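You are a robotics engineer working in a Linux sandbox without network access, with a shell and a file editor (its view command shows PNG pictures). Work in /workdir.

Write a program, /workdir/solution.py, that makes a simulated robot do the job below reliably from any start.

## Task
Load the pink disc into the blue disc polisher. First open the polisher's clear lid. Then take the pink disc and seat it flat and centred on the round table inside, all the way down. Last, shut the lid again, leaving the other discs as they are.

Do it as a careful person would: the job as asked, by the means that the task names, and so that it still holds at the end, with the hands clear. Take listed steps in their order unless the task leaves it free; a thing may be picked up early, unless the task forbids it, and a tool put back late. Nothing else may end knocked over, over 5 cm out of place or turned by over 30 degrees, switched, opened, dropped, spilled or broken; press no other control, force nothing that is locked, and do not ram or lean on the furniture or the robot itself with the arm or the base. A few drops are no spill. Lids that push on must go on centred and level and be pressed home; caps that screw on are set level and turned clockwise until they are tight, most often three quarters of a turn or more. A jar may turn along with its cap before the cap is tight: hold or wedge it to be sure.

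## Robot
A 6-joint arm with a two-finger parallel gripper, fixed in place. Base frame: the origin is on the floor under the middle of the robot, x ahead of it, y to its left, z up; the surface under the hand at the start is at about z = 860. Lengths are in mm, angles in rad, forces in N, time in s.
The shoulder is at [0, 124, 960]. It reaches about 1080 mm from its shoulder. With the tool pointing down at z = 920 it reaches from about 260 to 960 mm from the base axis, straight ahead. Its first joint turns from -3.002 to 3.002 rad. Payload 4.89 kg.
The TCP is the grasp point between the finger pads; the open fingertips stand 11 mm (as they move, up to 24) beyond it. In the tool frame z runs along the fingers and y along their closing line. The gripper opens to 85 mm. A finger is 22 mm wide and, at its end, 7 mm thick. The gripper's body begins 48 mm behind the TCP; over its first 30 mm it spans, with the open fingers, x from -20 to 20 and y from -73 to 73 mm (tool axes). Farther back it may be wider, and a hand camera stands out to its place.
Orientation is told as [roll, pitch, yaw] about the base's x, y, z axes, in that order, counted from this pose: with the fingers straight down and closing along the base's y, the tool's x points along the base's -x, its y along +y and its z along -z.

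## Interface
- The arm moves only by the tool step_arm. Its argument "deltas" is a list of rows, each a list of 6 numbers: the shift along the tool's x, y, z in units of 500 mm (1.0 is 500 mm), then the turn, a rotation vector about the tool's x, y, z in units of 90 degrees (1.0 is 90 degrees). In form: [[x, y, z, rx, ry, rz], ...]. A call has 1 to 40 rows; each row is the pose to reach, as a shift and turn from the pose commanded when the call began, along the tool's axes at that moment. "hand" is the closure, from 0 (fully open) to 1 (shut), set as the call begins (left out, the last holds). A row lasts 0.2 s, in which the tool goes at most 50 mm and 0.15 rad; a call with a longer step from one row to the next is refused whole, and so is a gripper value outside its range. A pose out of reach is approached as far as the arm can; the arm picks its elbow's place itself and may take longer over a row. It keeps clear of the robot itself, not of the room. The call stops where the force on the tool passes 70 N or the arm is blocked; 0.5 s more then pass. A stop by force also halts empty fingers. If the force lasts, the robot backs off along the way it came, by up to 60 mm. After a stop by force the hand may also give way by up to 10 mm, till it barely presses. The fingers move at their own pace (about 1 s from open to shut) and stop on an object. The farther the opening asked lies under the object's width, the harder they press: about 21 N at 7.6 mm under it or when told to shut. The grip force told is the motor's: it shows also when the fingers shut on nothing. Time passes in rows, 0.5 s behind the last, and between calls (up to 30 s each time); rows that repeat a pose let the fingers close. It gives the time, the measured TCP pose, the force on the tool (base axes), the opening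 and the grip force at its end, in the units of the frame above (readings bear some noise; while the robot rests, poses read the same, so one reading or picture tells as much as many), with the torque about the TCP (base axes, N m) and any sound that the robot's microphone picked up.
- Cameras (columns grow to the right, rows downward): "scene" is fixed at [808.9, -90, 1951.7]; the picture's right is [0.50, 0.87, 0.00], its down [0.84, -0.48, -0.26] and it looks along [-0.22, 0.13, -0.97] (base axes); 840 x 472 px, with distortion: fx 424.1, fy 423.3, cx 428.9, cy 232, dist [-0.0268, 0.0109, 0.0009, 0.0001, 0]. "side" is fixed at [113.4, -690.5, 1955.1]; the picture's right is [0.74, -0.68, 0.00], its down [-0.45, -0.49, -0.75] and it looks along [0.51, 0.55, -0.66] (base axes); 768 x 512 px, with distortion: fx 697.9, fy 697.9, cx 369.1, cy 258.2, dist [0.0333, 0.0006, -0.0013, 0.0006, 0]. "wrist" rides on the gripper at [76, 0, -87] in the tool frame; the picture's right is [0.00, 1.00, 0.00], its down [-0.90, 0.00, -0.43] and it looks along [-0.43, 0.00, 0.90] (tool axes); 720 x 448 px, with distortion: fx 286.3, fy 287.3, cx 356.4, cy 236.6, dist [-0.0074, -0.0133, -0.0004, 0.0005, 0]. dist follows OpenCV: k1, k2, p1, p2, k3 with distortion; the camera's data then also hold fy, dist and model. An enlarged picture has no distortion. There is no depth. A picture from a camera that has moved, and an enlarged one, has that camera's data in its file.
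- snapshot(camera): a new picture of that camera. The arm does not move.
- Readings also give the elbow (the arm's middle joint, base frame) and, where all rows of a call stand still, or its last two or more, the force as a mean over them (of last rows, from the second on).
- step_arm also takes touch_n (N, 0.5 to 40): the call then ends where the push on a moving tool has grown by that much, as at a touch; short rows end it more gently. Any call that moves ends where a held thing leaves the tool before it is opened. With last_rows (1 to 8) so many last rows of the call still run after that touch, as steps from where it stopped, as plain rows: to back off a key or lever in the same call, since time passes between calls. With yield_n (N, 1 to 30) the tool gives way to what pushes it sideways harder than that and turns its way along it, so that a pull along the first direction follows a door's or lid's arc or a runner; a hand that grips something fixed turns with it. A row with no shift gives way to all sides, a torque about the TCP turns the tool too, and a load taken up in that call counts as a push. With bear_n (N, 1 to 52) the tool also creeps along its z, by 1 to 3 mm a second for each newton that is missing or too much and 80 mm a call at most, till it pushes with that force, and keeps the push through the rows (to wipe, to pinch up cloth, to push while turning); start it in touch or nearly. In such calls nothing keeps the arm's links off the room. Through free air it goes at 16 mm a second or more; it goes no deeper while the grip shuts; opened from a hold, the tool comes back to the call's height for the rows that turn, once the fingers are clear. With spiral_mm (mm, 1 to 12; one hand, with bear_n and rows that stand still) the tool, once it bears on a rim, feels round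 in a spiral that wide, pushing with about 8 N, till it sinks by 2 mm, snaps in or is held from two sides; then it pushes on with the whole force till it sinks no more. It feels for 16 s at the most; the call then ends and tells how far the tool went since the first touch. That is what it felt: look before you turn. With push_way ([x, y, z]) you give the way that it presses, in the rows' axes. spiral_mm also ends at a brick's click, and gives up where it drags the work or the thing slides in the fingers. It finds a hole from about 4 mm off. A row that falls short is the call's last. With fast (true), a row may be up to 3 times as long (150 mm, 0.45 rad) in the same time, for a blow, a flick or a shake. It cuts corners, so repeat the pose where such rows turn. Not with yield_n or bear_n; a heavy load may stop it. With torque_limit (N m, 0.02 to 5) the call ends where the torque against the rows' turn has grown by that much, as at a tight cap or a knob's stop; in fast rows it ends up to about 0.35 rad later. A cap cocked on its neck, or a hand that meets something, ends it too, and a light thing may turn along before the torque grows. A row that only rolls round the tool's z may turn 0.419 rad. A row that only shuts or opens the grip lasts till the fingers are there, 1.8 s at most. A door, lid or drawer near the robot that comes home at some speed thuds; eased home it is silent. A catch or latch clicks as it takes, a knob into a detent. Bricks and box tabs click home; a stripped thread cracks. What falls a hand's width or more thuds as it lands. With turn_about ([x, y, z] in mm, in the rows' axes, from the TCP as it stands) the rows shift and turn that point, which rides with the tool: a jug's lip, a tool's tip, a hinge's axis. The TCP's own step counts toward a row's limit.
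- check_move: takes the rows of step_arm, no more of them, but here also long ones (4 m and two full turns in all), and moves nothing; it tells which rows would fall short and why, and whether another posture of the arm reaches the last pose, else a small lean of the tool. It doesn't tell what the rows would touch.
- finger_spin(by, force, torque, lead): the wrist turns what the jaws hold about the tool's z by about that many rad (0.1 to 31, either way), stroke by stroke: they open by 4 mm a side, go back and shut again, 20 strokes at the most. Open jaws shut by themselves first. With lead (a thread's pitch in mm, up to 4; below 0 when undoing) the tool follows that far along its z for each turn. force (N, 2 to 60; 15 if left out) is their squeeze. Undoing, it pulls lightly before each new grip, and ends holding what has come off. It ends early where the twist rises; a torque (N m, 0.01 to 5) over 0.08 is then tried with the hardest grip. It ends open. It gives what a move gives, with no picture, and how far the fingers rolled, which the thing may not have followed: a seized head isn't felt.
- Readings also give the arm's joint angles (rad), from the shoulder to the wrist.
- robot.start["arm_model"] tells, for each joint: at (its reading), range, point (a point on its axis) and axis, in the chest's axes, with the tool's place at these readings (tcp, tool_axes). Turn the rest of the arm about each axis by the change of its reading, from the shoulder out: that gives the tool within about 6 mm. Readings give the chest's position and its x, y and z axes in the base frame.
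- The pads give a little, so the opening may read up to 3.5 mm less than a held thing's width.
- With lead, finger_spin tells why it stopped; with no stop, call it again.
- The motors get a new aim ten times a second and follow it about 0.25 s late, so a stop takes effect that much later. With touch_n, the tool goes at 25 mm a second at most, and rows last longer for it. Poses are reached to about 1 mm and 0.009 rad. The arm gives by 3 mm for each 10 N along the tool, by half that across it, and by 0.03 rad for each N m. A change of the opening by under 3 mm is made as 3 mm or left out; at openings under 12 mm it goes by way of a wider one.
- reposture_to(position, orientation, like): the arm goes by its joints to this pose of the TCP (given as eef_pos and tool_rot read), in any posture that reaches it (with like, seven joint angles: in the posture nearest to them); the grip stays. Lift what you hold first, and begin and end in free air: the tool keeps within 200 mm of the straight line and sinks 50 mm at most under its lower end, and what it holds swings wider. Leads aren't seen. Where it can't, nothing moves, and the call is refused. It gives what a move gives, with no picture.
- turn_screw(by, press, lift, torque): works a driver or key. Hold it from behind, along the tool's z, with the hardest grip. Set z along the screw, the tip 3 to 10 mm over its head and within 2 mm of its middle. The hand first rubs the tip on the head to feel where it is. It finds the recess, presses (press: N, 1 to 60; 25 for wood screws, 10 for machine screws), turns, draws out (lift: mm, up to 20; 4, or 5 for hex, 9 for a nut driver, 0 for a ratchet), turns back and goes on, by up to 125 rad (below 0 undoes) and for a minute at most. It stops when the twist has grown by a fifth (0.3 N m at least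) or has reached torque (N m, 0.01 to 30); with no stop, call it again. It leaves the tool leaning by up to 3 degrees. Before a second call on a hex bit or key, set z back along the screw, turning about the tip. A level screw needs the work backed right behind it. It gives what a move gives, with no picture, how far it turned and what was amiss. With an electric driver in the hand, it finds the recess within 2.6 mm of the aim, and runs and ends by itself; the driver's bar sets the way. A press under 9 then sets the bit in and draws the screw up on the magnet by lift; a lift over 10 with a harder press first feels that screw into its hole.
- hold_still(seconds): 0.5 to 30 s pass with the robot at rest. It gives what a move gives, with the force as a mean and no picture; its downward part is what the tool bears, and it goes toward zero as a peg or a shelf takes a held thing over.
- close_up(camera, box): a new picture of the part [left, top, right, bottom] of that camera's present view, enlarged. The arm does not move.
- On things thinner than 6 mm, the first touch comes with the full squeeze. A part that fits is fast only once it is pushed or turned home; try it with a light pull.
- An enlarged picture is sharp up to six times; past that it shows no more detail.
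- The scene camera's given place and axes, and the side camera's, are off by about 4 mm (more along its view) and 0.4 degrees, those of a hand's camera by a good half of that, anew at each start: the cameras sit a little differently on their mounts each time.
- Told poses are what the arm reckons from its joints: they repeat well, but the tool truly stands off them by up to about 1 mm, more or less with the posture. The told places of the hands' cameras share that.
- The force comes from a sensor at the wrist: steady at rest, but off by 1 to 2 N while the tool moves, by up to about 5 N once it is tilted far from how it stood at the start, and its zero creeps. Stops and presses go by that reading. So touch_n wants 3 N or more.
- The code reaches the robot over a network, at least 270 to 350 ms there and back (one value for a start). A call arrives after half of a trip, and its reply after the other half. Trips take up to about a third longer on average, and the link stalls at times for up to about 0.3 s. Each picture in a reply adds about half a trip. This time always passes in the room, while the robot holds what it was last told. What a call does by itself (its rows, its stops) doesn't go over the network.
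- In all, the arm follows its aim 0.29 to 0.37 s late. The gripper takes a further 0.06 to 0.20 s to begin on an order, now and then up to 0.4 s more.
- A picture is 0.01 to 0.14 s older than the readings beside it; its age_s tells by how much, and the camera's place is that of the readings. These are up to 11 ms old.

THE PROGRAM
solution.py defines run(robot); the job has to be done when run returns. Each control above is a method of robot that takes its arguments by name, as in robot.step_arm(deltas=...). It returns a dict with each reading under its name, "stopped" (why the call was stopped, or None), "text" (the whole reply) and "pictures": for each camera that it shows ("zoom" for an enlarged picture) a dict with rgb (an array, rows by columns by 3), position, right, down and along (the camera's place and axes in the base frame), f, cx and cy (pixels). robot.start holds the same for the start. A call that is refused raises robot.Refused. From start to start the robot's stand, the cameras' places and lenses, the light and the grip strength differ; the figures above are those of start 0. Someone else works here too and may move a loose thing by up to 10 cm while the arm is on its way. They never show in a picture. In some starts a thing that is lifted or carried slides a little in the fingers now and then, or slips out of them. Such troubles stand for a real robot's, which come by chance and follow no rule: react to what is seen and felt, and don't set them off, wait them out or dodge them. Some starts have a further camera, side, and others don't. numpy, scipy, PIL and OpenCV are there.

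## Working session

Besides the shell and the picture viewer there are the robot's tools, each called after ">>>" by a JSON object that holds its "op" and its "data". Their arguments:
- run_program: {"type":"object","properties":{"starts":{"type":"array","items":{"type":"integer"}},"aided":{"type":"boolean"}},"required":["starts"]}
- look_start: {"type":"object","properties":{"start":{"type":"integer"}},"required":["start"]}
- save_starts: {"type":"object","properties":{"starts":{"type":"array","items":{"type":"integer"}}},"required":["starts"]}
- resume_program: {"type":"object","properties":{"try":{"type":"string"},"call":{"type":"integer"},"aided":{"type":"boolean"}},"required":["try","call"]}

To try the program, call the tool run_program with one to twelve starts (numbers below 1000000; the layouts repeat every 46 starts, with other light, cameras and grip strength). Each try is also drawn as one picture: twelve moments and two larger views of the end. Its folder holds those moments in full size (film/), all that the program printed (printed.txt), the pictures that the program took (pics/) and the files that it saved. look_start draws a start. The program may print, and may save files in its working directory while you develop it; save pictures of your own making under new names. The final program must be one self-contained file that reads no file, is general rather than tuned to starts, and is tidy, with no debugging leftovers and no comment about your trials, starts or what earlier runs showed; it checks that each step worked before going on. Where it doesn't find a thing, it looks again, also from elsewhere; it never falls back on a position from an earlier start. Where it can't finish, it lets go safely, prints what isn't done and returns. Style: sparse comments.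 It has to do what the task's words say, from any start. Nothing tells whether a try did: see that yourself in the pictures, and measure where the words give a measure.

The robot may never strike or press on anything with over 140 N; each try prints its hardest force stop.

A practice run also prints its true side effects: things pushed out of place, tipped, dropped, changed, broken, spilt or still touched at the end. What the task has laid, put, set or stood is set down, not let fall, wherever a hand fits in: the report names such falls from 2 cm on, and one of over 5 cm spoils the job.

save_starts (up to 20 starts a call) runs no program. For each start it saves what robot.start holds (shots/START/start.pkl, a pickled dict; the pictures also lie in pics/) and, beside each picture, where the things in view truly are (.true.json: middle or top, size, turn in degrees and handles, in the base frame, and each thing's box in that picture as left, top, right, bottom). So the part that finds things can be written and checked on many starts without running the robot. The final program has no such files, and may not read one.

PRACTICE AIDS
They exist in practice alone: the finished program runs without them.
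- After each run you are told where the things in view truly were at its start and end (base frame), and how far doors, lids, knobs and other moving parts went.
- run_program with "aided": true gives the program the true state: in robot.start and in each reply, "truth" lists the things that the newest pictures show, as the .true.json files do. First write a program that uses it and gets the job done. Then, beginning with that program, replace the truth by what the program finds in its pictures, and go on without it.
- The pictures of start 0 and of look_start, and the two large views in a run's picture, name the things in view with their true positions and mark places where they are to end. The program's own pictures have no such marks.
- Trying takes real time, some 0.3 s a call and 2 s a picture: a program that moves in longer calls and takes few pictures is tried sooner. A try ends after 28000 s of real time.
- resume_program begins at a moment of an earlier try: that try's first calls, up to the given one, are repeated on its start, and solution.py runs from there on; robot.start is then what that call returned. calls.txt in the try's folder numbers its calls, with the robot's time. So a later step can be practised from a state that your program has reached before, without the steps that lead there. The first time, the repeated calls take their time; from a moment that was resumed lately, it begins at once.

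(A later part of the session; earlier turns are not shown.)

>>> {"op": "run_program", "data": {"starts": [100,101,102,103,104,105,106,107,108,109,110,111]}}

```text
start 100: the program ran to its end; ended at 156 s after 79 calls; force stops 0; side effects: none; picture: runs/032_start100/film.png
truly, at the start (base frame, mm): disc polisher lid middle [712.0, 118.0, 940.0], turned to -0.0 degrees (shut 0.0, open 100.0); disc middle [797.0, -193.0, 926.0], turned -45.0 degrees; disc polisher well top [714.0, 120.0, 917.0], turned -45.0 degrees; disc copier copy key middle [415.0, 273.0, 1037.0], slid to -0.0 (shut 0.0, open 3.0); disc copier verify key middle [471.0, 216.0, 1037.0], slid to -0.0 (shut 0.0, open 3.0); disc copier upper tray middle [481.0, 283.0, 968.0], slid to 0.0 (shut 0.0, open 150.0); disc copier middle [531.0, 332.0, 980.0], turned -45.0 degrees; slide scanner scan key middle [236.0, 450.0, 974.0], slid to -0.0 (shut 0.0, open 3.0); disc copier lower tray middle [481.0, 283.0, 898.0], slid to 0.0 (shut 0.0, open 150.0); slide scanner middle [276.0, 460.0, 915.0], turned -45.0 degrees; slide scanner film switch middle [239.0, 383.0, 894.0], turned to -0.0 degrees (shut 0.0, open 40.0); photo slide middle [140.0, 395.0, 891.0], turned -45.0 degrees; photo slide middle [118.0, 372.0, 891.0], turned -45.0 degrees; reel recorder take-up reel middle [116.0, 643.0, 1130.0], turned to 0.0 degrees (shut 0.0, open 360.0); photo slide middle [95.0, 349.0, 891.0], turned -45.0 degrees; slide scanner plug middle [526.0, 610.0, 955.0], turned -45.0 degrees
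truly, at the end (base frame, mm): disc polisher lid middle [712.0, 118.0, 940.0], turned to -0.0 degrees (shut 0.0, open 100.0); disc middle [713.0, 120.0, 918.0], turned 180.0 degrees; disc polisher well top [714.0, 120.0, 917.0], turned -45.0 degrees; disc polisher repair key middle [603.0, 79.0, 939.0], slid to -0.0 (shut 0.0, open 3.0); disc polisher clean key middle [673.0, 8.0, 939.0], slid to -0.0 (shut 0.0, open 3.0); disc copier verify key middle [471.0, 216.0, 1037.0], slid to -0.0 (shut 0.0, open 3.0); disc polisher middle [700.0, 106.0, 897.0], turned -45.0 degrees; disc polisher table middle [714.0, 120.0, 914.0], turned to -0.2 degrees (shut 0.0, open 360.0); disc copier copy key middle [415.0, 273.0, 1037.0], slid to -0.0 (shut 0.0, open 3.0); disc copier upper tray middle [481.0, 283.0, 968.0], slid to 0.0 (shut 0.0, open 150.0); disc middle [765.0, -225.0, 926.0], turned -45.0 degrees; disc middle [734.0, -257.0, 926.0], turned -45.0 degrees; disc copier middle [531.0, 332.0, 980.0], turned -45.0 degrees; disc copier lower tray middle [481.0, 283.0, 898.0], slid to 0.0 (shut 0.0, open 150.0); disc middle [829.0, -161.0, 926.0], turned -45.0 degrees; disc middle [861.0, -129.0, 926.0], turned -45.0 degrees
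truly, parts that move: disc polisher lid turns from 0 (shut) to 100 (open) degrees: -0 at the start, -0 to 97.6 on the way, -0 at the end; disc copier copy key slides from 0 (shut) to 3 (open) mm: -0 at the start, -0 to -0 on the way, -0 at the end; disc copier verify key slides from 0 (shut) to 3 (open) mm: -0 at the start, -0 to -0 on the way, -0 at the end; disc copier upper tray slides from 0 (shut) to 150 (open) mm: 0 at the start, 0 to 0 on the way, 0 at the end; slide scanner scan key slides from 0 (shut) to 3 (open) mm: -0 at the start, -0 to -0 on the way, -0 at the end; disc copier lower tray slides from 0 (shut) to 150 (open) mm: 0 at the start, 0 to 0 on the way, 0 at the end; slide scanner film switch turns from 0 (shut) to 40 (open) degrees: -0 at the start, -0 to -0 on the way, -0 at the end; reel recorder take-up reel turns from 0 (shut) to 360 (open) degrees: 0 at the start, 0 to 0 on the way, 0 at the end

start 101: the program ran to its end; ended at 132 s after 65 calls; force stops 0; side effects: none; picture: runs/032_start101/film.png
truly, at the start (base frame, mm): disc polisher lid middle [747.0, 153.0, 940.0], turned to -0.0 degrees (shut 0.0, open 100.0); disc middle [832.0, -157.0, 926.0], turned -45.0 degrees; disc polisher well top [750.0, 156.0, 917.0], turned -45.0 degrees; disc copier copy key middle [450.0, 308.0, 1037.0], slid to -0.0 (shut 0.0, open 3.0); disc copier verify key middle [506.0, 252.0, 1037.0], slid to -0.0 (shut 0.0, open 3.0); disc copier upper tray middle [516.0, 318.0, 968.0], slid to 0.0 (shut 0.0, open 150.0); slide scanner scan key middle [271.0, 486.0, 974.0], slid to -0.0 (shut 0.0, open 3.0); disc copier middle [566.0, 368.0, 980.0], turned -45.0 degrees; slide scanner film switch middle [274.0, 418.0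, 894.0], turned to -0.0 degrees (shut 0.0, open 40.0); disc copier lower tray middle [516.0, 318.0, 898.0], slid to 0.0 (shut 0.0, open 150.0); slide scanner middle [311.0, 495.0, 915.0], turned -45.0 degrees; photo slide middle [153.0, 407.0, 891.0], turned -45.0 degrees; photo slide middle [130.0, 385.0, 891.0], turned -45.0 degrees; photo slide middle [175.0, 430.0, 891.0], turned -45.0 degrees; photo slide middle [107.0, 362.0, 891.0], turned -45.0 degrees; slide holder middle [141.0, 396.0, 870.0], turned -45.0 degrees
truly, at the end (base frame, mm): disc polisher lid middle [747.0, 153.0, 940.0], turned to -0.0 degrees (shut 0.0, open 100.0); disc middle [750.0, 157.0, 918.0], turned 180.0 degrees; disc polisher well top [749.0, 156.0, 917.0], turned -45.0 degrees; disc polisher repair key middle [638.0, 115.0, 939.0], slid to -0.0 (shut 0.0, open 3.0); disc polisher clean key middle [709.0, 44.0, 939.0], slid to -0.0 (shut 0.0, open 3.0); disc copier verify key middle [506.0, 252.0, 1037.0], slid to -0.0 (shut 0.0, open 3.0); disc polisher middle [735.0, 142.0, 897.0], turned -45.0 degrees; disc polisher table middle [749.0, 156.0, 914.0], turned to -1.2 degrees (shut 0.0, open 360.0); disc copier copy key middle [450.0, 308.0, 1037.0], slid to -0.0 (shut 0.0, open 3.0); disc copier upper tray middle [516.0, 318.0, 968.0], slid to 0.0 (shut 0.0, open 150.0); disc middle [801.0, -189.0, 926.0], turned -45.0 degrees; disc middle [769.0, -221.0, 926.0], turned -45.0 degrees; disc copier middle [566.0, 368.0, 980.0], turned -45.0 degrees; disc copier lower tray middle [516.0, 318.0, 898.0], slid to 0.0 (shut 0.0, open 150.0); disc middle [864.0, -126.0, 926.0], turned -45.0 degrees; disc middle [896.0, -94.0, 926.0], turned -45.0 degrees
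truly, parts that move: disc polisher lid turns from 0 (shut) to 100 (open) degrees: -0 at the start, -0 to 97.1 on the way, -0 at the end; disc copier copy key slides from 0 (shut) to 3 (open) mm: -0 at the start, -0 to -0 on the way, -0 at the end; disc copier verify key slides from 0 (shut) to 3 (open) mm: -0 at the start, -0 to -0 on the way, -0 at the end; disc copier upper tray slides from 0 (shut) to 150 (open) mm: 0 at the start, 0 to 0 on the way, 0 at the end; slide scanner scan key slides from 0 (shut) to 3 (open) mm: -0 at the start, -0 to -0 on the way, -0 at the end; slide scanner film switch turns from 0 (shut) to 40 (open) degrees: -0 at the start, -0 to -0 on the way, -0 at the end; disc copier lower tray slides from 0 (shut) to 150 (open) mm: 0 at the start, 0 to 0 on the way, 0 at the end; disc polisher repair key slides from 0 (shut) to 3 (open) mm: -0 at the start, -0 to -0 on the way, -0 at the end

start 102: the program ran to its end; ended at 145 s after 69 calls; force stops 0; side effects: none; picture: runs/032_start102/film.png
truly, at the start (base frame, mm): disc polisher lid middle [747.0, 82.0, 940.0], turned to -0.0 degrees (shut 0.0, open 100.0); disc middle [833.0, -228.0, 926.0], turned -45.0 degrees; disc polisher well top [750.0, 85.0, 917.0], turned -45.0 degrees; disc copier verify key middle [506.0, 181.0, 1037.0], slid to -0.0 (shut 0.0, open 3.0); disc copier copy key middle [450.0, 238.0, 1037.0], slid to -0.0 (shut 0.0, open 3.0); disc copier upper tray middle [517.0, 248.0, 968.0], slid to 0.0 (shut 0.0, open 150.0); disc copier middle [566.0, 297.0, 980.0], turned -45.0 degrees; disc copier lower tray middle [517.0, 248.0, 898.0], slid to 0.0 (shut 0.0, open 150.0); disc polisher repair key middle [638.0, 44.0, 939.0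], slid to -0.0 (shut 0.0, open 3.0); slide scanner scan key middle [271.0, 415.0, 974.0], slid to -0.0 (shut 0.0, open 3.0)
truly, at the end (base frame, mm): disc polisher lid middle [747.0, 82.0, 940.0], turned to -0.0 degrees (shut 0.0, open 100.0); disc middle [750.0, 84.0, 918.0], turned 180.0 degrees; disc polisher well top [750.0, 85.0, 917.0], turned -45.0 degrees; disc polisher repair key middle [638.0, 44.0, 939.0], slid to -0.0 (shut 0.0, open 3.0); disc polisher clean key middle [709.0, -27.0, 939.0], slid to -0.0 (shut 0.0, open 3.0); disc copier verify key middle [506.0, 181.0, 1037.0], slid to -0.0 (shut 0.0, open 3.0); disc polisher middle [736.0, 71.0, 897.0], turned -45.0 degrees; disc polisher table middle [750.0, 85.0, 914.0], turned to -0.3 degrees (shut 0.0, open 360.0); disc copier copy key middle [450.0, 238.0, 1037.0], slid to -0.0 (shut 0.0, open 3.0); disc copier upper tray middle [517.0, 248.0, 968.0], slid to 0.0 (shut 0.0, open 150.0); disc middle [801.0, -260.0, 926.0], turned -45.0 degrees; disc middle [769.0, -292.0, 926.0], turned -45.0 degrees; disc copier middle [566.0, 297.0, 980.0], turned -45.0 degrees; disc middle [864.0, -196.0, 926.0], turned -45.0 degrees; disc copier lower tray middle [517.0, 248.0, 898.0], slid to 0.0 (shut 0.0, open 150.0); disc middle [896.0, -165.0, 926.0], turned -45.0 degrees
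truly, parts that move: disc polisher lid turns from 0 (shut) to 100 (open) degrees: -0 at the start, -0 to 97.2 on the way, -0 at the end; disc copier verify key slides from 0 (shut) to 3 (open) mm: -0 at the start, -0 to -0 on the way, -0 at the end; disc copier copy key slides from 0 (shut) to 3 (open) mm: -0 at the start, -0 to -0 on the way, -0 at the end; disc copier upper tray slides from 0 (shut) to 150 (open) mm: 0 at the start, 0 to 0 on the way, 0 at the end; disc copier lower tray slides from 0 (shut) to 150 (open) mm: 0 at the start, 0 to 0 on the way, 0 at the end; disc polisher repair key slides from 0 (shut) to 3 (open) mm: -0 at the start, -0 to -0 on the way, -0 at the end; slide scanner scan key slides from 0 (shut) to 3 (open) mm: -0 at the start, -0 to -0 on the way, -0 at the end; disc polisher clean key slides from 0 (shut) to 3 (open) mm: -0 at the start, -0 to -0 on the way, -0 at the end

start 103: the program ran to its end; ended at 153 s after 74 calls; force stops 0; side effects: none; picture: runs/032_start103/film.png
truly, at the start (base frame, mm): disc polisher lid middle [782.0, 189.0, 940.0], turned to -0.0 degrees (shut 0.0, open 100.0); disc middle [868.0, -122.0, 926.0], turned -45.0 degrees; disc polisher well top [785.0, 191.0, 917.0], turned -45.0 degrees; disc middle [804.0, -186.0, 926.0], turned -45.0 degrees; disc middle [836.0, -154.0, 926.0], turned -45.0 degrees
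truly, at the end (base frame, mm): disc polisher lid middle [782.0, 189.0, 940.0], turned to -0.0 degrees (shut 0.0, open 100.0); disc middle [783.0, 192.0, 918.0], turned 180.0 degrees; disc polisher well top [785.0, 191.0, 917.0], turned -45.0 degrees; disc polisher repair key middle [673.0, 150.0, 939.0], slid to -0.0 (shut 0.0, open 3.0); disc polisher clean key middle [744.0, 79.0, 939.0], slid to -0.0 (shut 0.0, open 3.0); disc copier verify key middle [542.0, 287.0, 1037.0], slid to -0.0 (shut 0.0, open 3.0); disc polisher middle [771.0, 177.0, 897.0], turned -45.0 degrees; disc polisher table middle [785.0, 191.0, 914.0], turned to -0.3 degrees (shut 0.0, open 360.0); disc copier copy key middle [485.0, 344.0, 1037.0], slid to -0.0 (shut 0.0, open 3.0); disc copier upper tray middle [552.0, 354.0, 968.0], slid to 0.0 (shut 0.0, open 150.0); disc middle [836.0, -154.0, 926.0], turned -45.0 degrees; disc middle [804.0, -186.0, 926.0], turned -45.0 degrees; disc copier middle [601.0, 403.0, 980.0], turned -45.0 degrees; disc copier lower tray middle [552.0, 354.0, 898.0], slid to 0.0 (shut 0.0, open 150.0); disc middle [900.0, -90.0, 926.0], turned -45.0 degrees; disc middle [931.0, -58.0, 926.0], turned -45.0 degrees
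truly, parts that move: disc polisher lid turns from 0 (shut) to 100 (open) degrees: -0 at the start, -0 to 97.4 on the way, -0 at the end; disc polisher repair key slides from 0 (shut) to 3 (open) mm: -0 at the start, -0 to -0 on the way, -0 at the end; disc polisher clean key slides from 0 (shut) to 3 (open) mm: -0 at the start, -0 to -0 on the way, -0 at the end; disc copier verify key slides from 0 (shut) to 3 (open) mm: -0 at the start, -0 to -0 on the way, -0 at the end; disc copier upper tray slides from 0 (shut) to 150 (open) mm: 0 at the start, 0 to 0 on the way, 0 at the end; disc copier copy key slides from 0 (shut) to 3 (open) mm: -0 at the start, -0 to -0 on the way, -0 at the end; disc copier lower tray slides from 0 (shut) to 150 (open) mm: 0 at the start, 0 to 0 on the way, 0 at the end; disc polisher table turns from 0 (shut) to 360 (open) degrees: 0 at the start, -0.3 to 0 on the way, -0.3 at the end

start 104: the program ran to its end; ended at 213 s after 101 calls; force stops 0; side effects: none; picture: runs/032_start104/film.png
truly, at the start (base frame, mm): disc polisher lid middle [782.0, 118.0, 940.0], turned to -0.0 degrees (shut 0.0, open 100.0); disc middle [868.0, -193.0, 926.0], turned -45.0 degrees; disc polisher well top [785.0, 120.0, 917.0], turned -45.0 degrees; disc copier copy key middle [485.0, 273.0, 1037.0], slid to -0.0 (shut 0.0, open 3.0); disc copier verify key middle [542.0, 216.0, 1037.0], slid to -0.0 (shut 0.0, open 3.0); disc copier upper tray middle [552.0, 283.0, 968.0], slid to 0.0 (shut 0.0, open 150.0); disc copier middle [601.0, 332.0, 980.0], turned -45.0 degrees; slide scanner scan key middle [306.0, 450.0, 974.0], slid to -0.0 (shut 0.0, open 3.0); disc copier lower tray middle [552.0, 283.0, 898.0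], slid to 0.0 (shut 0.0, open 150.0)
truly, at the end (base frame, mm): disc polisher lid middle [782.0, 118.0, 940.0], turned to -0.0 degrees (shut 0.0, open 100.0); disc middle [783.0, 122.0, 918.0], turned -179.0 degrees; disc polisher well top [785.0, 121.0, 917.0], turned -45.0 degrees; disc polisher repair key middle [673.0, 79.0, 939.0], slid to -0.0 (shut 0.0, open 3.0); disc polisher clean key middle [745.0, 9.0, 939.0], slid to -0.0 (shut 0.0, open 3.0); disc copier verify key middle [542.0, 216.0, 1037.0], slid to -0.0 (shut 0.0, open 3.0); disc polisher middle [771.0, 107.0, 897.0], turned -45.0 degrees; disc polisher table middle [785.0, 121.0, 914.0], turned to -1.1 degrees (shut 0.0, open 360.0); disc copier copy key middle [485.0, 273.0, 1037.0], slid to -0.0 (shut 0.0, open 3.0); disc copier upper tray middle [552.0, 283.0, 968.0], slid to 0.0 (shut 0.0, open 150.0); disc middle [836.0, -225.0, 926.0], turned -45.0 degrees; disc middle [804.0, -256.0, 926.0], turned -45.0 degrees; disc copier middle [601.0, 332.0, 980.0], turned -45.0 degrees; disc copier lower tray middle [552.0, 283.0, 898.0], slid to 0.0 (shut 0.0, open 150.0); disc middle [900.0, -161.0, 926.0], turned -45.0 degrees; disc middle [931.0, -129.0, 926.0], turned -45.0 degrees
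truly, parts that move: disc polisher lid turns from 0 (shut) to 100 (open) degrees: -0 at the start, -0 to 96.8 on the way, -0 at the end; disc copier copy key slides from 0 (shut) to 3 (open) mm: -0 at the start, -0 to -0 on the way, -0 at the end; disc copier verify key slides from 0 (shut) to 3 (open) mm: -0 at the start, -0 to -0 on the way, -0 at the end; disc copier upper tray slides from 0 (shut) to 150 (open) mm: 0 at the start, 0 to 0 on the way, 0 at the end; slide scanner scan key slides from 0 (shut) to 3 (open) mm: -0 at the start, -0 to -0 on the way, -0 at the end; disc copier lower tray slides from 0 (shut) to 150 (open) mm: 0 at the start, 0 to 0 on the way, 0 at the end; disc polisher repair key slides from 0 (shut) to 3 (open) mm: -0 at the start, -0 to -0 on the way, -0 at the end; disc polisher clean key slides from 0 (shut) to 3 (open) mm: -0 at the start, -0 to -0 on the way, -0 at the end

start 105: the program ran to its end; ended at 145 s after 69 calls; force stops 0; side effects: none; picture: runs/032_start105/film.png
truly, at the start (base frame, mm): disc polisher lid middle [712.0, 118.0, 940.0], turned to -0.0 degrees (shut 0.0, open 100.0); disc middle [797.0, -193.0, 926.0], turned -45.0 degrees; disc polisher well top [714.0, 120.0, 917.0], turned -45.0 degrees; disc copier verify key middle [471.0, 216.0, 1037.0], slid to -0.0 (shut 0.0, open 3.0); disc copier copy key middle [414.0, 273.0, 1037.0], slid to -0.0 (shut 0.0, open 3.0); disc copier upper tray middle [481.0, 283.0, 968.0], slid to 0.0 (shut 0.0, open 150.0); disc copier middle [530.0, 332.0, 980.0], turned -45.0 degrees; disc polisher repair key middle [603.0, 79.0, 939.0], slid to -0.0 (shut 0.0, open 3.0); disc copier lower tray middle [481.0, 283.0, 898.0], slid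 to 0.0 (shut 0.0, open 150.0); disc polisher clean key middle [673.0, 9.0, 939.0], slid to -0.0 (shut 0.0, open 3.0); disc polisher middle [700.0, 106.0, 897.0], turned -45.0 degrees; slide scanner scan key middle [235.0, 450.0, 974.0], slid to -0.0 (shut 0.0, open 3.0)
truly, at the end (base frame, mm): disc polisher lid middle [711.0, 118.0, 940.0], turned to -0.0 degrees (shut 0.0, open 100.0); disc middle [714.0, 120.0, 918.0], turned -180.0 degrees; disc polisher well top [714.0, 120.0, 917.0], turned -45.0 degrees; disc polisher repair key middle [602.0, 79.0, 939.0], slid to -0.0 (shut 0.0, open 3.0); disc polisher clean key middle [673.0, 9.0, 939.0], slid to -0.0 (shut 0.0, open 3.0); disc copier verify key middle [471.0, 216.0, 1037.0], slid to -0.0 (shut 0.0, open 3.0); disc polisher middle [700.0, 106.0, 897.0], turned -45.0 degrees; disc polisher table middle [714.0, 120.0, 914.0], turned to -0.5 degrees (shut 0.0, open 360.0); disc copier copy key middle [414.0, 273.0, 1037.0], slid to -0.0 (shut 0.0, open 3.0); disc copier upper tray middle [481.0, 283.0, 968.0], slid to 0.0 (shut 0.0, open 150.0); disc middle [765.0, -225.0, 926.0], turned -45.0 degrees; disc middle [734.0, -256.0, 926.0], turned -45.0 degrees; disc copier middle [530.0, 332.0, 980.0], turned -45.0 degrees; disc copier lower tray middle [481.0, 283.0, 898.0], slid to 0.0 (shut 0.0, open 150.0); disc middle [829.0, -161.0, 926.0], turned -45.0 degrees; disc middle [861.0, -129.0, 926.0], turned -45.0 degrees
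truly, parts that move: disc polisher lid turns from 0 (shut) to 100 (open) degrees: -0 at the start, -0 to 96.8 on the way, -0 at the end; disc copier verify key slides from 0 (shut) to 3 (open) mm: -0 at the start, -0 to -0 on the way, -0 at the end; disc copier copy key slides from 0 (shut) to 3 (open) mm: -0 at the start, -0 to -0 on the way, -0 at the end; disc copier upper tray slides from 0 (shut) to 150 (open) mm: 0 at the start, 0 to 0 on the way, 0 at the end; disc polisher repair key slides from 0 (shut) to 3 (open) mm: -0 at the start, -0 to -0 on the way, -0 at the end; disc copier lower tray slides from 0 (shut) to 150 (open) mm: 0 at the start, 0 to 0 on the way, 0 at the end; disc polisher clean key slides from 0 (shut) to 3 (open) mm: -0 at the start, -0 to -0 on the way, -0 at the end; slide scanner scan key slides from 0 (shut) to 3 (open) mm: -0 at the start, -0 to -0 on the way, -0 at the end

start 106: the program ran to its end; ended at 146 s after 69 calls; force stops 0; side effects: none; picture: runs/032_start106/film.png
truly, at the start (base frame, mm): disc polisher lid middle [747.0, 153.0, 940.0], turned to -0.0 degrees (shut 0.0, open 100.0); disc middle [832.0, -157.0, 926.0], turned -45.0 degrees; disc polisher well top [750.0, 156.0, 917.0], turned -45.0 degrees; disc copier verify key middle [506.0, 252.0, 1037.0], slid to -0.0 (shut 0.0, open 3.0); disc copier copy key middle [450.0, 308.0, 1037.0], slid to -0.0 (shut 0.0, open 3.0); disc polisher repair key middle [638.0, 115.0, 939.0], slid to -0.0 (shut 0.0, open 3.0)
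truly, at the end (base frame, mm): disc polisher lid middle [747.0, 153.0, 940.0], turned to -0.0 degrees (shut 0.0, open 100.0); disc middle [748.0, 155.0, 918.0], turned -180.0 degrees; disc polisher well top [749.0, 156.0, 917.0], turned -45.0 degrees; disc polisher repair key middle [638.0, 115.0, 939.0], slid to -0.0 (shut 0.0, open 3.0); disc polisher clean key middle [709.0, 44.0, 939.0], slid to -0.0 (shut 0.0, open 3.0); disc copier verify key middle [506.0, 252.0, 1037.0], slid to -0.0 (shut 0.0, open 3.0); disc polisher middle [735.0, 142.0, 897.0], turned -45.0 degrees; disc polisher table middle [749.0, 156.0, 914.0], turned to -0.3 degrees (shut 0.0, open 360.0); disc copier copy key middle [450.0, 308.0, 1037.0], slid to -0.0 (shut 0.0, open 3.0); disc copier upper tray middle [516.0, 318.0, 968.0], slid to 0.0 (shut 0.0, open 150.0); disc middle [801.0, -189.0, 926.0], turned -45.0 degrees; disc middle [769.0, -221.0, 926.0], turned -45.0 degrees; disc copier middle [566.0, 368.0, 980.0], turned -45.0 degrees; disc copier lower tray middle [516.0, 318.0, 898.0], slid to 0.0 (shut 0.0, open 150.0); disc middle [864.0, -126.0, 926.0], turned -45.0 degrees; disc middle [896.0, -94.0, 926.0], turned -45.0 degrees
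truly, parts that move: disc polisher lid turns from 0 (shut) to 100 (open) degrees: -0 at the start, -0 to 97.8 on the way, -0 at the end; disc copier verify key slides from 0 (shut) to 3 (open) mm: -0 at the start, -0 to -0 on the way, -0 at the end; disc copier copy key slides from 0 (shut) to 3 (open) mm: -0 at the start, -0 to -0 on the way, -0 at the end; disc polisher repair key slides from 0 (shut) to 3 (open) mm: -0 at the start, -0 to -0 on the way, -0 at the end; disc polisher clean key slides from 0 (shut) to 3 (open) mm: -0 at the start, -0 to -0 on the way, -0 at the end; disc copier upper tray slides from 0 (shut) to 150 (open) mm: 0 at the start, 0 to 0 on the way, 0 at the end; disc copier lower tray slides from 0 (shut) to 150 (open) mm: 0 at the start, 0 to 0 on the way, 0 at the end; disc polisher table turns from 0 (shut) to 360 (open) degrees: -0 at the start, -0.4 to -0 on the way, -0.3 at the end

start 107: the program ran to its end; ended at 172 s after 93 calls; force stops 0; side effects: none; picture: runs/032_start107/film.png
truly, at the start (base frame, mm): disc polisher lid middle [747.0, 83.0, 940.0], turned to -0.0 degrees (shut 0.0, open 100.0); disc middle [832.0, -228.0, 926.0], turned -45.0 degrees; disc polisher well top [750.0, 85.0, 917.0], turned -45.0 degrees; disc copier copy key middle [450.0, 238.0, 1037.0], slid to -0.0 (shut 0.0, open 3.0); slide scanner scan key middle [271.0, 415.0, 974.0], slid to -0.0 (shut 0.0, open 3.0); disc copier verify key middle [506.0, 181.0, 1037.0], slid to -0.0 (shut 0.0, open 3.0); reel recorder take-up reel middle [151.0, 608.0, 1130.0], turned to 0.0 degrees (shut 0.0, open 360.0); slide scanner middle [311.0, 424.0, 915.0], turned -45.0 degrees; disc copier upper tray middle [516.0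, 248.0, 968.0], slid to 0.0 (shut 0.0, open 150.0); slide scanner film switch middle [274.0, 348.0, 894.0], turned to -0.0 degrees (shut 0.0, open 40.0); disc copier middle [566.0, 297.0, 980.0], turned -45.0 degrees; photo slide middle [175.0, 359.0, 891.0], turned -45.0 degrees; photo slide middle [153.0, 337.0, 891.0], turned -45.0 degrees; photo slide middle [130.0, 314.0, 891.0], turned -45.0 degrees; photo slide middle [107.0, 291.0, 891.0], turned -45.0 degrees
truly, at the end (base frame, mm): disc polisher lid middle [747.0, 83.0, 940.0], turned to -0.0 degrees (shut 0.0, open 100.0); disc middle [751.0, 86.0, 918.0], turned 180.0 degrees; disc polisher well top [750.0, 85.0, 917.0], turned -45.0 degrees; disc polisher repair key middle [638.0, 44.0, 939.0], slid to -0.0 (shut 0.0, open 3.0); disc polisher clean key middle [709.0, -27.0, 939.0], slid to -0.0 (shut 0.0, open 3.0); disc copier verify key middle [506.0, 181.0, 1037.0], slid to -0.0 (shut 0.0, open 3.0); disc polisher middle [735.0, 71.0, 897.0], turned -45.0 degrees; disc polisher table middle [750.0, 85.0, 914.0], turned to -0.3 degrees (shut 0.0, open 360.0); disc copier copy key middle [450.0, 238.0, 1037.0], slid to -0.0 (shut 0.0, open 3.0); disc copier upper tray middle [516.0, 248.0, 968.0], slid to 0.0 (shut 0.0, open 150.0); disc middle [801.0, -260.0, 926.0], turned -45.0 degrees; disc middle [769.0, -292.0, 926.0], turned -45.0 degrees; disc middle [864.0, -196.0, 926.0], turned -45.0 degrees; disc copier middle [566.0, 297.0, 980.0], turned -45.0 degrees; disc copier lower tray middle [516.0, 248.0, 898.0], slid to 0.0 (shut 0.0, open 150.0); disc middle [896.0, -164.0, 926.0], turned -45.0 degrees
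truly, parts that move: disc polisher lid turns from 0 (shut) to 100 (open) degrees: -0 at the start, -0 to 97.4 on the way, -0 at the end; disc copier copy key slides from 0 (shut) to 3 (open) mm: -0 at the start, -0 to -0 on the way, -0 at the end; slide scanner scan key slides from 0 (shut) to 3 (open) mm: -0 at the start, -0 to -0 on the way, -0 at the end; disc copier verify key slides from 0 (shut) to 3 (open) mm: -0 at the start, -0 to -0 on the way, -0 at the end; reel recorder take-up reel turns from 0 (shut) to 360 (open) degrees: 0 at the start, 0 to 0 on the way, 0 at the end; disc copier upper tray slides from 0 (shut) to 150 (open) mm: 0 at the start, 0 to 0 on the way, 0 at the end; slide scanner film switch turns from 0 (shut) to 40 (open) degrees: -0 at the start, -0 to -0 on the way, -0 at the end; disc polisher repair key slides from 0 (shut) to 3 (open) mm: -0 at the start, -0 to -0 on the way, -0 at the end

start 108: the program ran to its end; ended at 226 s after 113 calls; force stops 0; side effects: none; picture: runs/032_start108/film.png
truly, at the start (base frame, mm): disc polisher lid middle [782.0, 189.0, 940.0], turned to -0.0 degrees (shut 0.0, open 100.0); disc middle [868.0, -122.0, 926.0], turned -45.0 degrees; disc polisher well top [785.0, 191.0, 917.0], turned -45.0 degrees; disc copier verify key middle [542.0, 287.0, 1037.0], slid to -0.0 (shut 0.0, open 3.0); disc copier copy key middle [485.0, 344.0, 1037.0], slid to -0.0 (shut 0.0, open 3.0); disc copier upper tray middle [552.0, 354.0, 968.0], slid to 0.0 (shut 0.0, open 150.0); disc polisher repair key middle [673.0, 150.0, 939.0], slid to -0.0 (shut 0.0, open 3.0); disc copier middle [601.0, 403.0, 980.0], turned -45.0 degrees; disc copier lower tray middle [552.0,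 354.0, 898.0], slid to 0.0 (shut 0.0, open 150.0); disc polisher clean key middle [744.0, 79.0, 939.0], slid to -0.0 (shut 0.0, open 3.0)
truly, at the end (base frame, mm): disc polisher lid middle [782.0, 189.0, 940.0], turned to -0.0 degrees (shut 0.0, open 100.0); disc middle [784.0, 189.0, 918.0], turned 170.0 degrees; disc polisher well top [785.0, 191.0, 917.0], turned -45.0 degrees; disc polisher repair key middle [673.0, 150.0, 939.0], slid to -0.0 (shut 0.0, open 3.0); disc polisher clean key middle [744.0, 79.0, 939.0], slid to -0.0 (shut 0.0, open 3.0); disc copier verify key middle [542.0, 287.0, 1037.0], slid to -0.0 (shut 0.0, open 3.0); disc polisher middle [771.0, 177.0, 897.0], turned -45.0 degrees; disc polisher table middle [785.0, 191.0, 914.0], turned to -1.2 degrees (shut 0.0, open 360.0); disc copier copy key middle [485.0, 344.0, 1037.0], slid to -0.0 (shut 0.0, open 3.0); disc copier upper tray middle [552.0, 354.0, 968.0], slid to 0.0 (shut 0.0, open 150.0); disc middle [836.0, -154.0, 926.0], turned -45.0 degrees; disc middle [804.0, -186.0, 926.0], turned -45.0 degrees; disc copier middle [601.0, 403.0, 980.0], turned -45.0 degrees; disc middle [900.0, -90.0, 926.0], turned -45.0 degrees; disc copier lower tray middle [552.0, 354.0, 898.0], slid to 0.0 (shut 0.0, open 150.0); disc middle [931.0, -58.0, 926.0], turned -45.0 degrees
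truly, parts that move: disc polisher lid turns from 0 (shut) to 100 (open) degrees: -0 at the start, -0 to 96.7 on the way, -0 at the end; disc copier verify key slides from 0 (shut) to 3 (open) mm: -0 at the start, -0 to -0 on the way, -0 at the end; disc copier copy key slides from 0 (shut) to 3 (open) mm: -0 at the start, -0 to -0 on the way, -0 at the end; disc copier upper tray slides from 0 (shut) to 150 (open) mm: 0 at the start, 0 to 0 on the way, 0 at the end; disc polisher repair key slides from 0 (shut) to 3 (open) mm: -0 at the start, -0 to -0 on the way, -0 at the end; disc copier lower tray slides from 0 (shut) to 150 (open) mm: 0 at the start, 0 to 0 on the way, 0 at the end; disc polisher clean key slides from 0 (shut) to 3 (open) mm: -0 at the start, -0 to -0 on the way, -0 at the end; disc polisher table turns from 0 (shut) to 360 (open) degrees: -0 at the start, -1.5 to 0.1 on the way, -1.2 at the end

start 109: the program ran to its end; ended at 232 s after 117 calls; force stops 0; side effects: none; picture: runs/032_start109/film.png
truly, at the start (base frame, mm): disc polisher lid middle [782.0, 118.0, 940.0], turned to -0.0 degrees (shut 0.0, open 100.0); disc middle [868.0, -193.0, 926.0], turned -45.0 degrees; disc polisher well top [785.0, 120.0, 917.0], turned -45.0 degrees; disc copier verify key middle [542.0, 216.0, 1037.0], slid to -0.0 (shut 0.0, open 3.0); disc copier copy key middle [485.0, 273.0, 1037.0], slid to -0.0 (shut 0.0, open 3.0); disc copier upper tray middle [552.0, 283.0, 968.0], slid to 0.0 (shut 0.0, open 150.0); disc copier middle [601.0, 332.0, 980.0], turned -45.0 degrees; disc polisher repair key middle [673.0, 79.0, 939.0], slid to -0.0 (shut 0.0, open 3.0); disc copier lower tray middle [552.0, 283.0, 898.0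], slid to 0.0 (shut 0.0, open 150.0)
truly, at the end (base frame, mm): disc polisher lid middle [782.0, 118.0, 940.0], turned to -0.0 degrees (shut 0.0, open 100.0); disc middle [786.0, 119.0, 918.0], turned 152.0 degrees; disc polisher well top [785.0, 120.0, 917.0], turned -45.0 degrees; disc polisher repair key middle [673.0, 79.0, 939.0], slid to -0.0 (shut 0.0, open 3.0); disc polisher clean key middle [744.0, 9.0, 939.0], slid to -0.0 (shut 0.0, open 3.0); disc copier verify key middle [542.0, 216.0, 1037.0], slid to -0.0 (shut 0.0, open 3.0); disc polisher middle [771.0, 106.0, 897.0], turned -45.0 degrees; disc polisher table middle [785.0, 120.0, 914.0], turned to -0.7 degrees (shut 0.0, open 360.0); disc copier copy key middle [485.0, 273.0, 1037.0], slid to -0.0 (shut 0.0, open 3.0); disc copier upper tray middle [552.0, 283.0, 968.0], slid to 0.0 (shut 0.0, open 150.0); disc middle [836.0, -225.0, 926.0], turned -45.0 degrees; disc middle [804.0, -257.0, 926.0], turned -45.0 degrees; disc middle [900.0, -161.0, 926.0], turned -45.0 degrees; disc copier middle [601.0, 332.0, 980.0], turned -45.0 degrees; disc copier lower tray middle [552.0, 283.0, 898.0], slid to 0.0 (shut 0.0, open 150.0); disc middle [932.0, -129.0, 926.0], turned -45.0 degrees
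truly, parts that move: disc polisher lid turns from 0 (shut) to 100 (open) degrees: -0 at the start, -0 to 96.8 on the way, -0 at the end; disc copier verify key slides from 0 (shut) to 3 (open) mm: -0 at the start, -0 to -0 on the way, -0 at the end; disc copier copy key slides from 0 (shut) to 3 (open) mm: -0 at the start, -0 to -0 on the way, -0 at the end; disc copier upper tray slides from 0 (shut) to 150 (open) mm: 0 at the start, 0 to 0 on the way, 0 at the end; disc polisher repair key slides from 0 (shut) to 3 (open) mm: -0 at the start, -0 to -0 on the way, -0 at the end; disc copier lower tray slides from 0 (shut) to 150 (open) mm: 0 at the start, 0 to 0 on the way, 0 at the end; disc polisher clean key slides from 0 (shut) to 3 (open) mm: -0 at the start, -0 to -0 on the way, -0 at the end; disc polisher table turns from 0 (shut) to 360 (open) degrees: 0 at the start, -0.8 to 0.1 on the way, -0.7 at the end

start 110: the program ran to its end; ended at 160 s after 73 calls; force stops 0; side effects: none; picture: runs/032_start110/film.png
truly, at the start (base frame, mm): disc polisher lid middle [712.0, 118.0, 940.0], turned to -0.0 degrees (shut 0.0, open 100.0); disc middle [797.0, -193.0, 926.0], turned -45.0 degrees; disc polisher well top [714.0, 120.0, 917.0], turned -45.0 degrees; disc copier verify key middle [471.0, 216.0, 1037.0], slid to -0.0 (shut 0.0, open 3.0); disc copier copy key middle [414.0, 273.0, 1037.0], slid to -0.0 (shut 0.0, open 3.0); disc polisher repair key middle [602.0, 79.0, 939.0], slid to -0.0 (shut 0.0, open 3.0)
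truly, at the end (base frame, mm): disc polisher lid middle [712.0, 118.0, 940.0], turned to -0.0 degrees (shut 0.0, open 100.0); disc middle [713.0, 119.0, 918.0], turned 180.0 degrees; disc polisher well top [714.0, 120.0, 917.0], turned -45.0 degrees; disc polisher repair key middle [602.0, 79.0, 939.0], slid to -0.0 (shut 0.0, open 3.0); disc polisher clean key middle [673.0, 9.0, 939.0], slid to -0.0 (shut 0.0, open 3.0); disc copier verify key middle [471.0, 216.0, 1037.0], slid to -0.0 (shut 0.0, open 3.0); disc polisher middle [700.0, 106.0, 897.0], turned -45.0 degrees; disc polisher table middle [714.0, 120.0, 914.0], turned to -0.4 degrees (shut 0.0, open 360.0); disc copier copy key middle [414.0, 273.0, 1037.0], slid to -0.0 (shut 0.0, open 3.0); disc copier upper tray middle [481.0, 283.0, 968.0], slid to 0.0 (shut 0.0, open 150.0); disc middle [765.0, -225.0, 926.0], turned -45.0 degrees; disc middle [733.0, -257.0, 926.0], turned -45.0 degrees; disc copier middle [530.0, 332.0, 980.0], turned -45.0 degrees; disc copier lower tray middle [481.0, 283.0, 898.0], slid to 0.0 (shut 0.0, open 150.0); disc middle [829.0, -161.0, 926.0], turned -45.0 degrees; disc middle [860.0, -129.0, 926.0], turned -45.0 degrees
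truly, parts that move: disc polisher lid turns from 0 (shut) to 100 (open) degrees: -0 at the start, -0 to 96.5 on the way, -0 at the end; disc copier verify key slides from 0 (shut) to 3 (open) mm: -0 at the start, -0 to -0 on the way, -0 at the end; disc copier copy key slides from 0 (shut) to 3 (open) mm: -0 at the start, -0 to -0 on the way, -0 at the end; disc polisher repair key slides from 0 (shut) to 3 (open) mm: -0 at the start, -0 to -0 on the way, -0 at the end; disc copier upper tray slides from 0 (shut) to 150 (open) mm: 0 at the start, 0 to 0 on the way, 0 at the end; disc polisher clean key slides from 0 (shut) to 3 (open) mm: -0 at the start, -0 to -0 on the way, -0 at the end; disc copier lower tray slides from 0 (shut) to 150 (open) mm: 0 at the start, 0 to 0 on the way, 0 at the end; disc polisher table turns from 0 (shut) to 360 (open) degrees: -0 at the start, -0.7 to -0 on the way, -0.4 at the end

start 111: the program ran to its end; ended at 148 s after 65 calls; force stops 0; side effects: none; picture: runs/032_start111/film.png
truly, at the start (base frame, mm): disc polisher lid middle [747.0, 153.0, 940.0], turned to -0.0 degrees (shut 0.0, open 100.0); disc middle [832.0, -157.0, 926.0], turned -45.0 degrees; disc polisher well top [750.0, 156.0, 917.0], turned -45.0 degrees; disc copier verify key middle [506.0, 252.0, 1037.0], slid to -0.0 (shut 0.0, open 3.0); disc copier copy key middle [450.0, 308.0, 1037.0], slid to -0.0 (shut 0.0, open 3.0); disc copier upper tray middle [516.0, 318.0, 968.0], slid to 0.0 (shut 0.0, open 150.0); disc polisher repair key middle [638.0, 115.0, 939.0], slid to -0.0 (shut 0.0, open 3.0); disc copier middle [566.0, 368.0, 980.0], turned -45.0 degrees; disc polisher clean key middle [709.0, 44.0, 939.0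], slid to -0.0 (shut 0.0, open 3.0); disc copier lower tray middle [516.0, 318.0, 898.0], slid to 0.0 (shut 0.0, open 150.0)
truly, at the end (base frame, mm): disc polisher lid middle [747.0, 153.0, 940.0], turned to -0.0 degrees (shut 0.0, open 100.0); disc middle [749.0, 155.0, 918.0], turned -180.0 degrees; disc polisher well top [749.0, 156.0, 917.0], turned -45.0 degrees; disc polisher repair key middle [638.0, 115.0, 939.0], slid to -0.0 (shut 0.0, open 3.0); disc polisher clean key middle [709.0, 44.0, 939.0], slid to -0.0 (shut 0.0, open 3.0); disc copier verify key middle [506.0, 252.0, 1037.0], slid to -0.0 (shut 0.0, open 3.0); disc polisher middle [735.0, 142.0, 897.0], turned -45.0 degrees; disc polisher table middle [749.0, 156.0, 914.0], turned to -0.5 degrees (shut 0.0, open 360.0); disc copier copy key middle [450.0, 308.0, 1037.0], slid to -0.0 (shut 0.0, open 3.0); disc copier upper tray middle [516.0, 318.0, 968.0], slid to 0.0 (shut 0.0, open 150.0); disc middle [800.0, -189.0, 926.0], turned -45.0 degrees; disc middle [769.0, -221.0, 926.0], turned -45.0 degrees; disc copier middle [566.0, 368.0, 980.0], turned -45.0 degrees; disc copier lower tray middle [516.0, 318.0, 898.0], slid to 0.0 (shut 0.0, open 150.0); disc middle [864.0, -126.0, 926.0], turned -45.0 degrees; disc middle [896.0, -94.0, 926.0], turned -45.0 degrees
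truly, parts that move: disc polisher lid turns from 0 (shut) to 100 (open) degrees: -0 at the start, -0 to 97.3 on the way, -0 at the end; disc copier verify key slides from 0 (shut) to 3 (open) mm: -0 at the start, -0 to -0 on the way, -0 at the end; disc copier copy key slides from 0 (shut) to 3 (open) mm: -0 at the start, -0 to -0 on the way, -0 at the end; disc copier upper tray slides from 0 (shut) to 150 (open) mm: 0 at the start, 0 to 0 on the way, 0 at the end; disc polisher repair key slides from 0 (shut) to 3 (open) mm: -0 at the start, -0 to -0 on the way, -0 at the end; disc polisher clean key slides from 0 (shut) to 3 (open) mm: -0 at the start, -0 to -0 on the way, -0 at the end; disc copier lower tray slides from 0 (shut) to 150 (open) mm: 0 at the start, 0 to 0 on the way, 0 at the end; disc polisher table turns from 0 (shut) to 360 (open) degrees: 0 at the start, -0.6 to 0 on the way, -0.5 at the end
```

```bash
cd /workdir/runs; ls 032_start108 032_start108/pics | head -60 | tr '\n' ' '; echo; for s in 100 101 102 103 104 105 106 107 108 109 110 111; do echo -n "$s [$(cat 032_start$s/printed.txt)] "; awk '{c=$4; printf "%s", (c=="step_arm")?"m":(c=="snapshot")?"S":(c=="check_move")?"c":(c=="close_up")?"Z":"?"}' 032_start$s/calls.txt; echo; done
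```

```text
032_start108: calls.txt film film.png pics printed.txt solution.py  032_start108/pics: 000_scene.json 000_scene.png 000_side.json 000_side.png 000_wrist.json 000_wrist.png 005_wrist.json 005_wrist.png 010_wrist.json 010_wrist.png 025_wrist.json 025_wrist.png 030_wrist.json 030_wrist.png 035_wrist.json 035_wrist.png 039_wrist.json 039_wrist.png 043_wrist.json 043_wrist.png 056_wrist.json 056_wrist.png 059_wrist.json 059_wrist.png 063_wrist.json 063_wrist.png 072_wrist.json 072_wrist.png 088_wrist.json 088_wrist.png 089_zoom.json 089_zoom.png 098_wrist.json 098_wrist.png 099_zoom.json 099_zoom.png 107_wrist.json 107_wrist.png 108_zoom.json 108_zoom.png 117_wrist.json 117_wrist.png 118_zoom.json 118_zoom.png 126_wrist.json 126_wrist.png 127_zoom.json 127_zoom.png 129_wrist.json 129_wrist.png 
100 [] cmmSccmmScmmScScmScmmSmmmmmmmmmmSmmmSmcmScmScmSmmmmmmSmmmmmmmmmmmSZmSmmmmmmmmmm
101 [] cmmScmmSmmmmmmmmmmSmmmSmcmScmScmSmmmmmmSmmmmmmmmmmmSZmSmmmmmmmmmm
102 [] cmmSccmScmmSmmmmmmmmmmSmmmSmcmScmScmSmmmmmmSmmmmmmmmmmmSZmSmmmmmmmmmm
103 [] cmmSccmScmmScmmSmmmmmmmmmmmSmmmSmcmScmScmSmmmmmmSmmmmmmmmmmmSZmSmmmmmmmmmm
104 [] cmmSccmScmmSmmmmmmmmmmSmmmSmcmScmScmSmmmmmmSmmmmmmmmmmmSZmmmmmmSZmmmmmmSZmmmmmmSZmmmmmmSZmSmmmmmmmmmm
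105 [] cmmSccmScmmSmmmmmmmmmmSmmmSmcmScmScmSmmmmmmSmmmmmmmmmmmSZmSmmmmmmmmmm
106 [] cmmSccmScmmSmmmmmmmmmmSmmmSmcmScmScmSmmmmmmSmmmmmmmmmmmSZmSmmmmmmmmmm
107 [] cmmSccmScmmScmmScScmScmScmScScmScmmSmmmmmmmmmmSmmmSmcmScmScmSmmmmmmSmmmmmmmmmmmSZmSmmmmmmmmmm
108 [] cmmScmmSmmmmmmmmmmSmmmSmcmScmScmSmmmmmmmcmScmScmSmmmmmmSmmmmmmmmmmmSZmmmmmmSZmmmmmmSZmmmmmmSZmmmmmmSZmSmmmmmmmmmm
109 [] cmmSccmScmmSmmmmmmmmmmSmmmSmcmScmScmSmmmmmmmcmScmScmSmmmmmmSmmmmmmmmmmmSZmmmmmmSZmmmmmmSZmmmmmmSZmmmmmmSZmSmmmmmmmmmm
110 [] cmmScmmSmmmmmmmmmmSmmmSmcmScmScmSmmmmmmSmmmmmmmmmmmSZmmmmmmSZmSmmmmmmmmmm
111 [] cmmScmmSmmmmmmmmmmSmmmSmcmScmScmSmmmmmmSmmmmmmmmmmmSZmSmmmmmmmmmm
```

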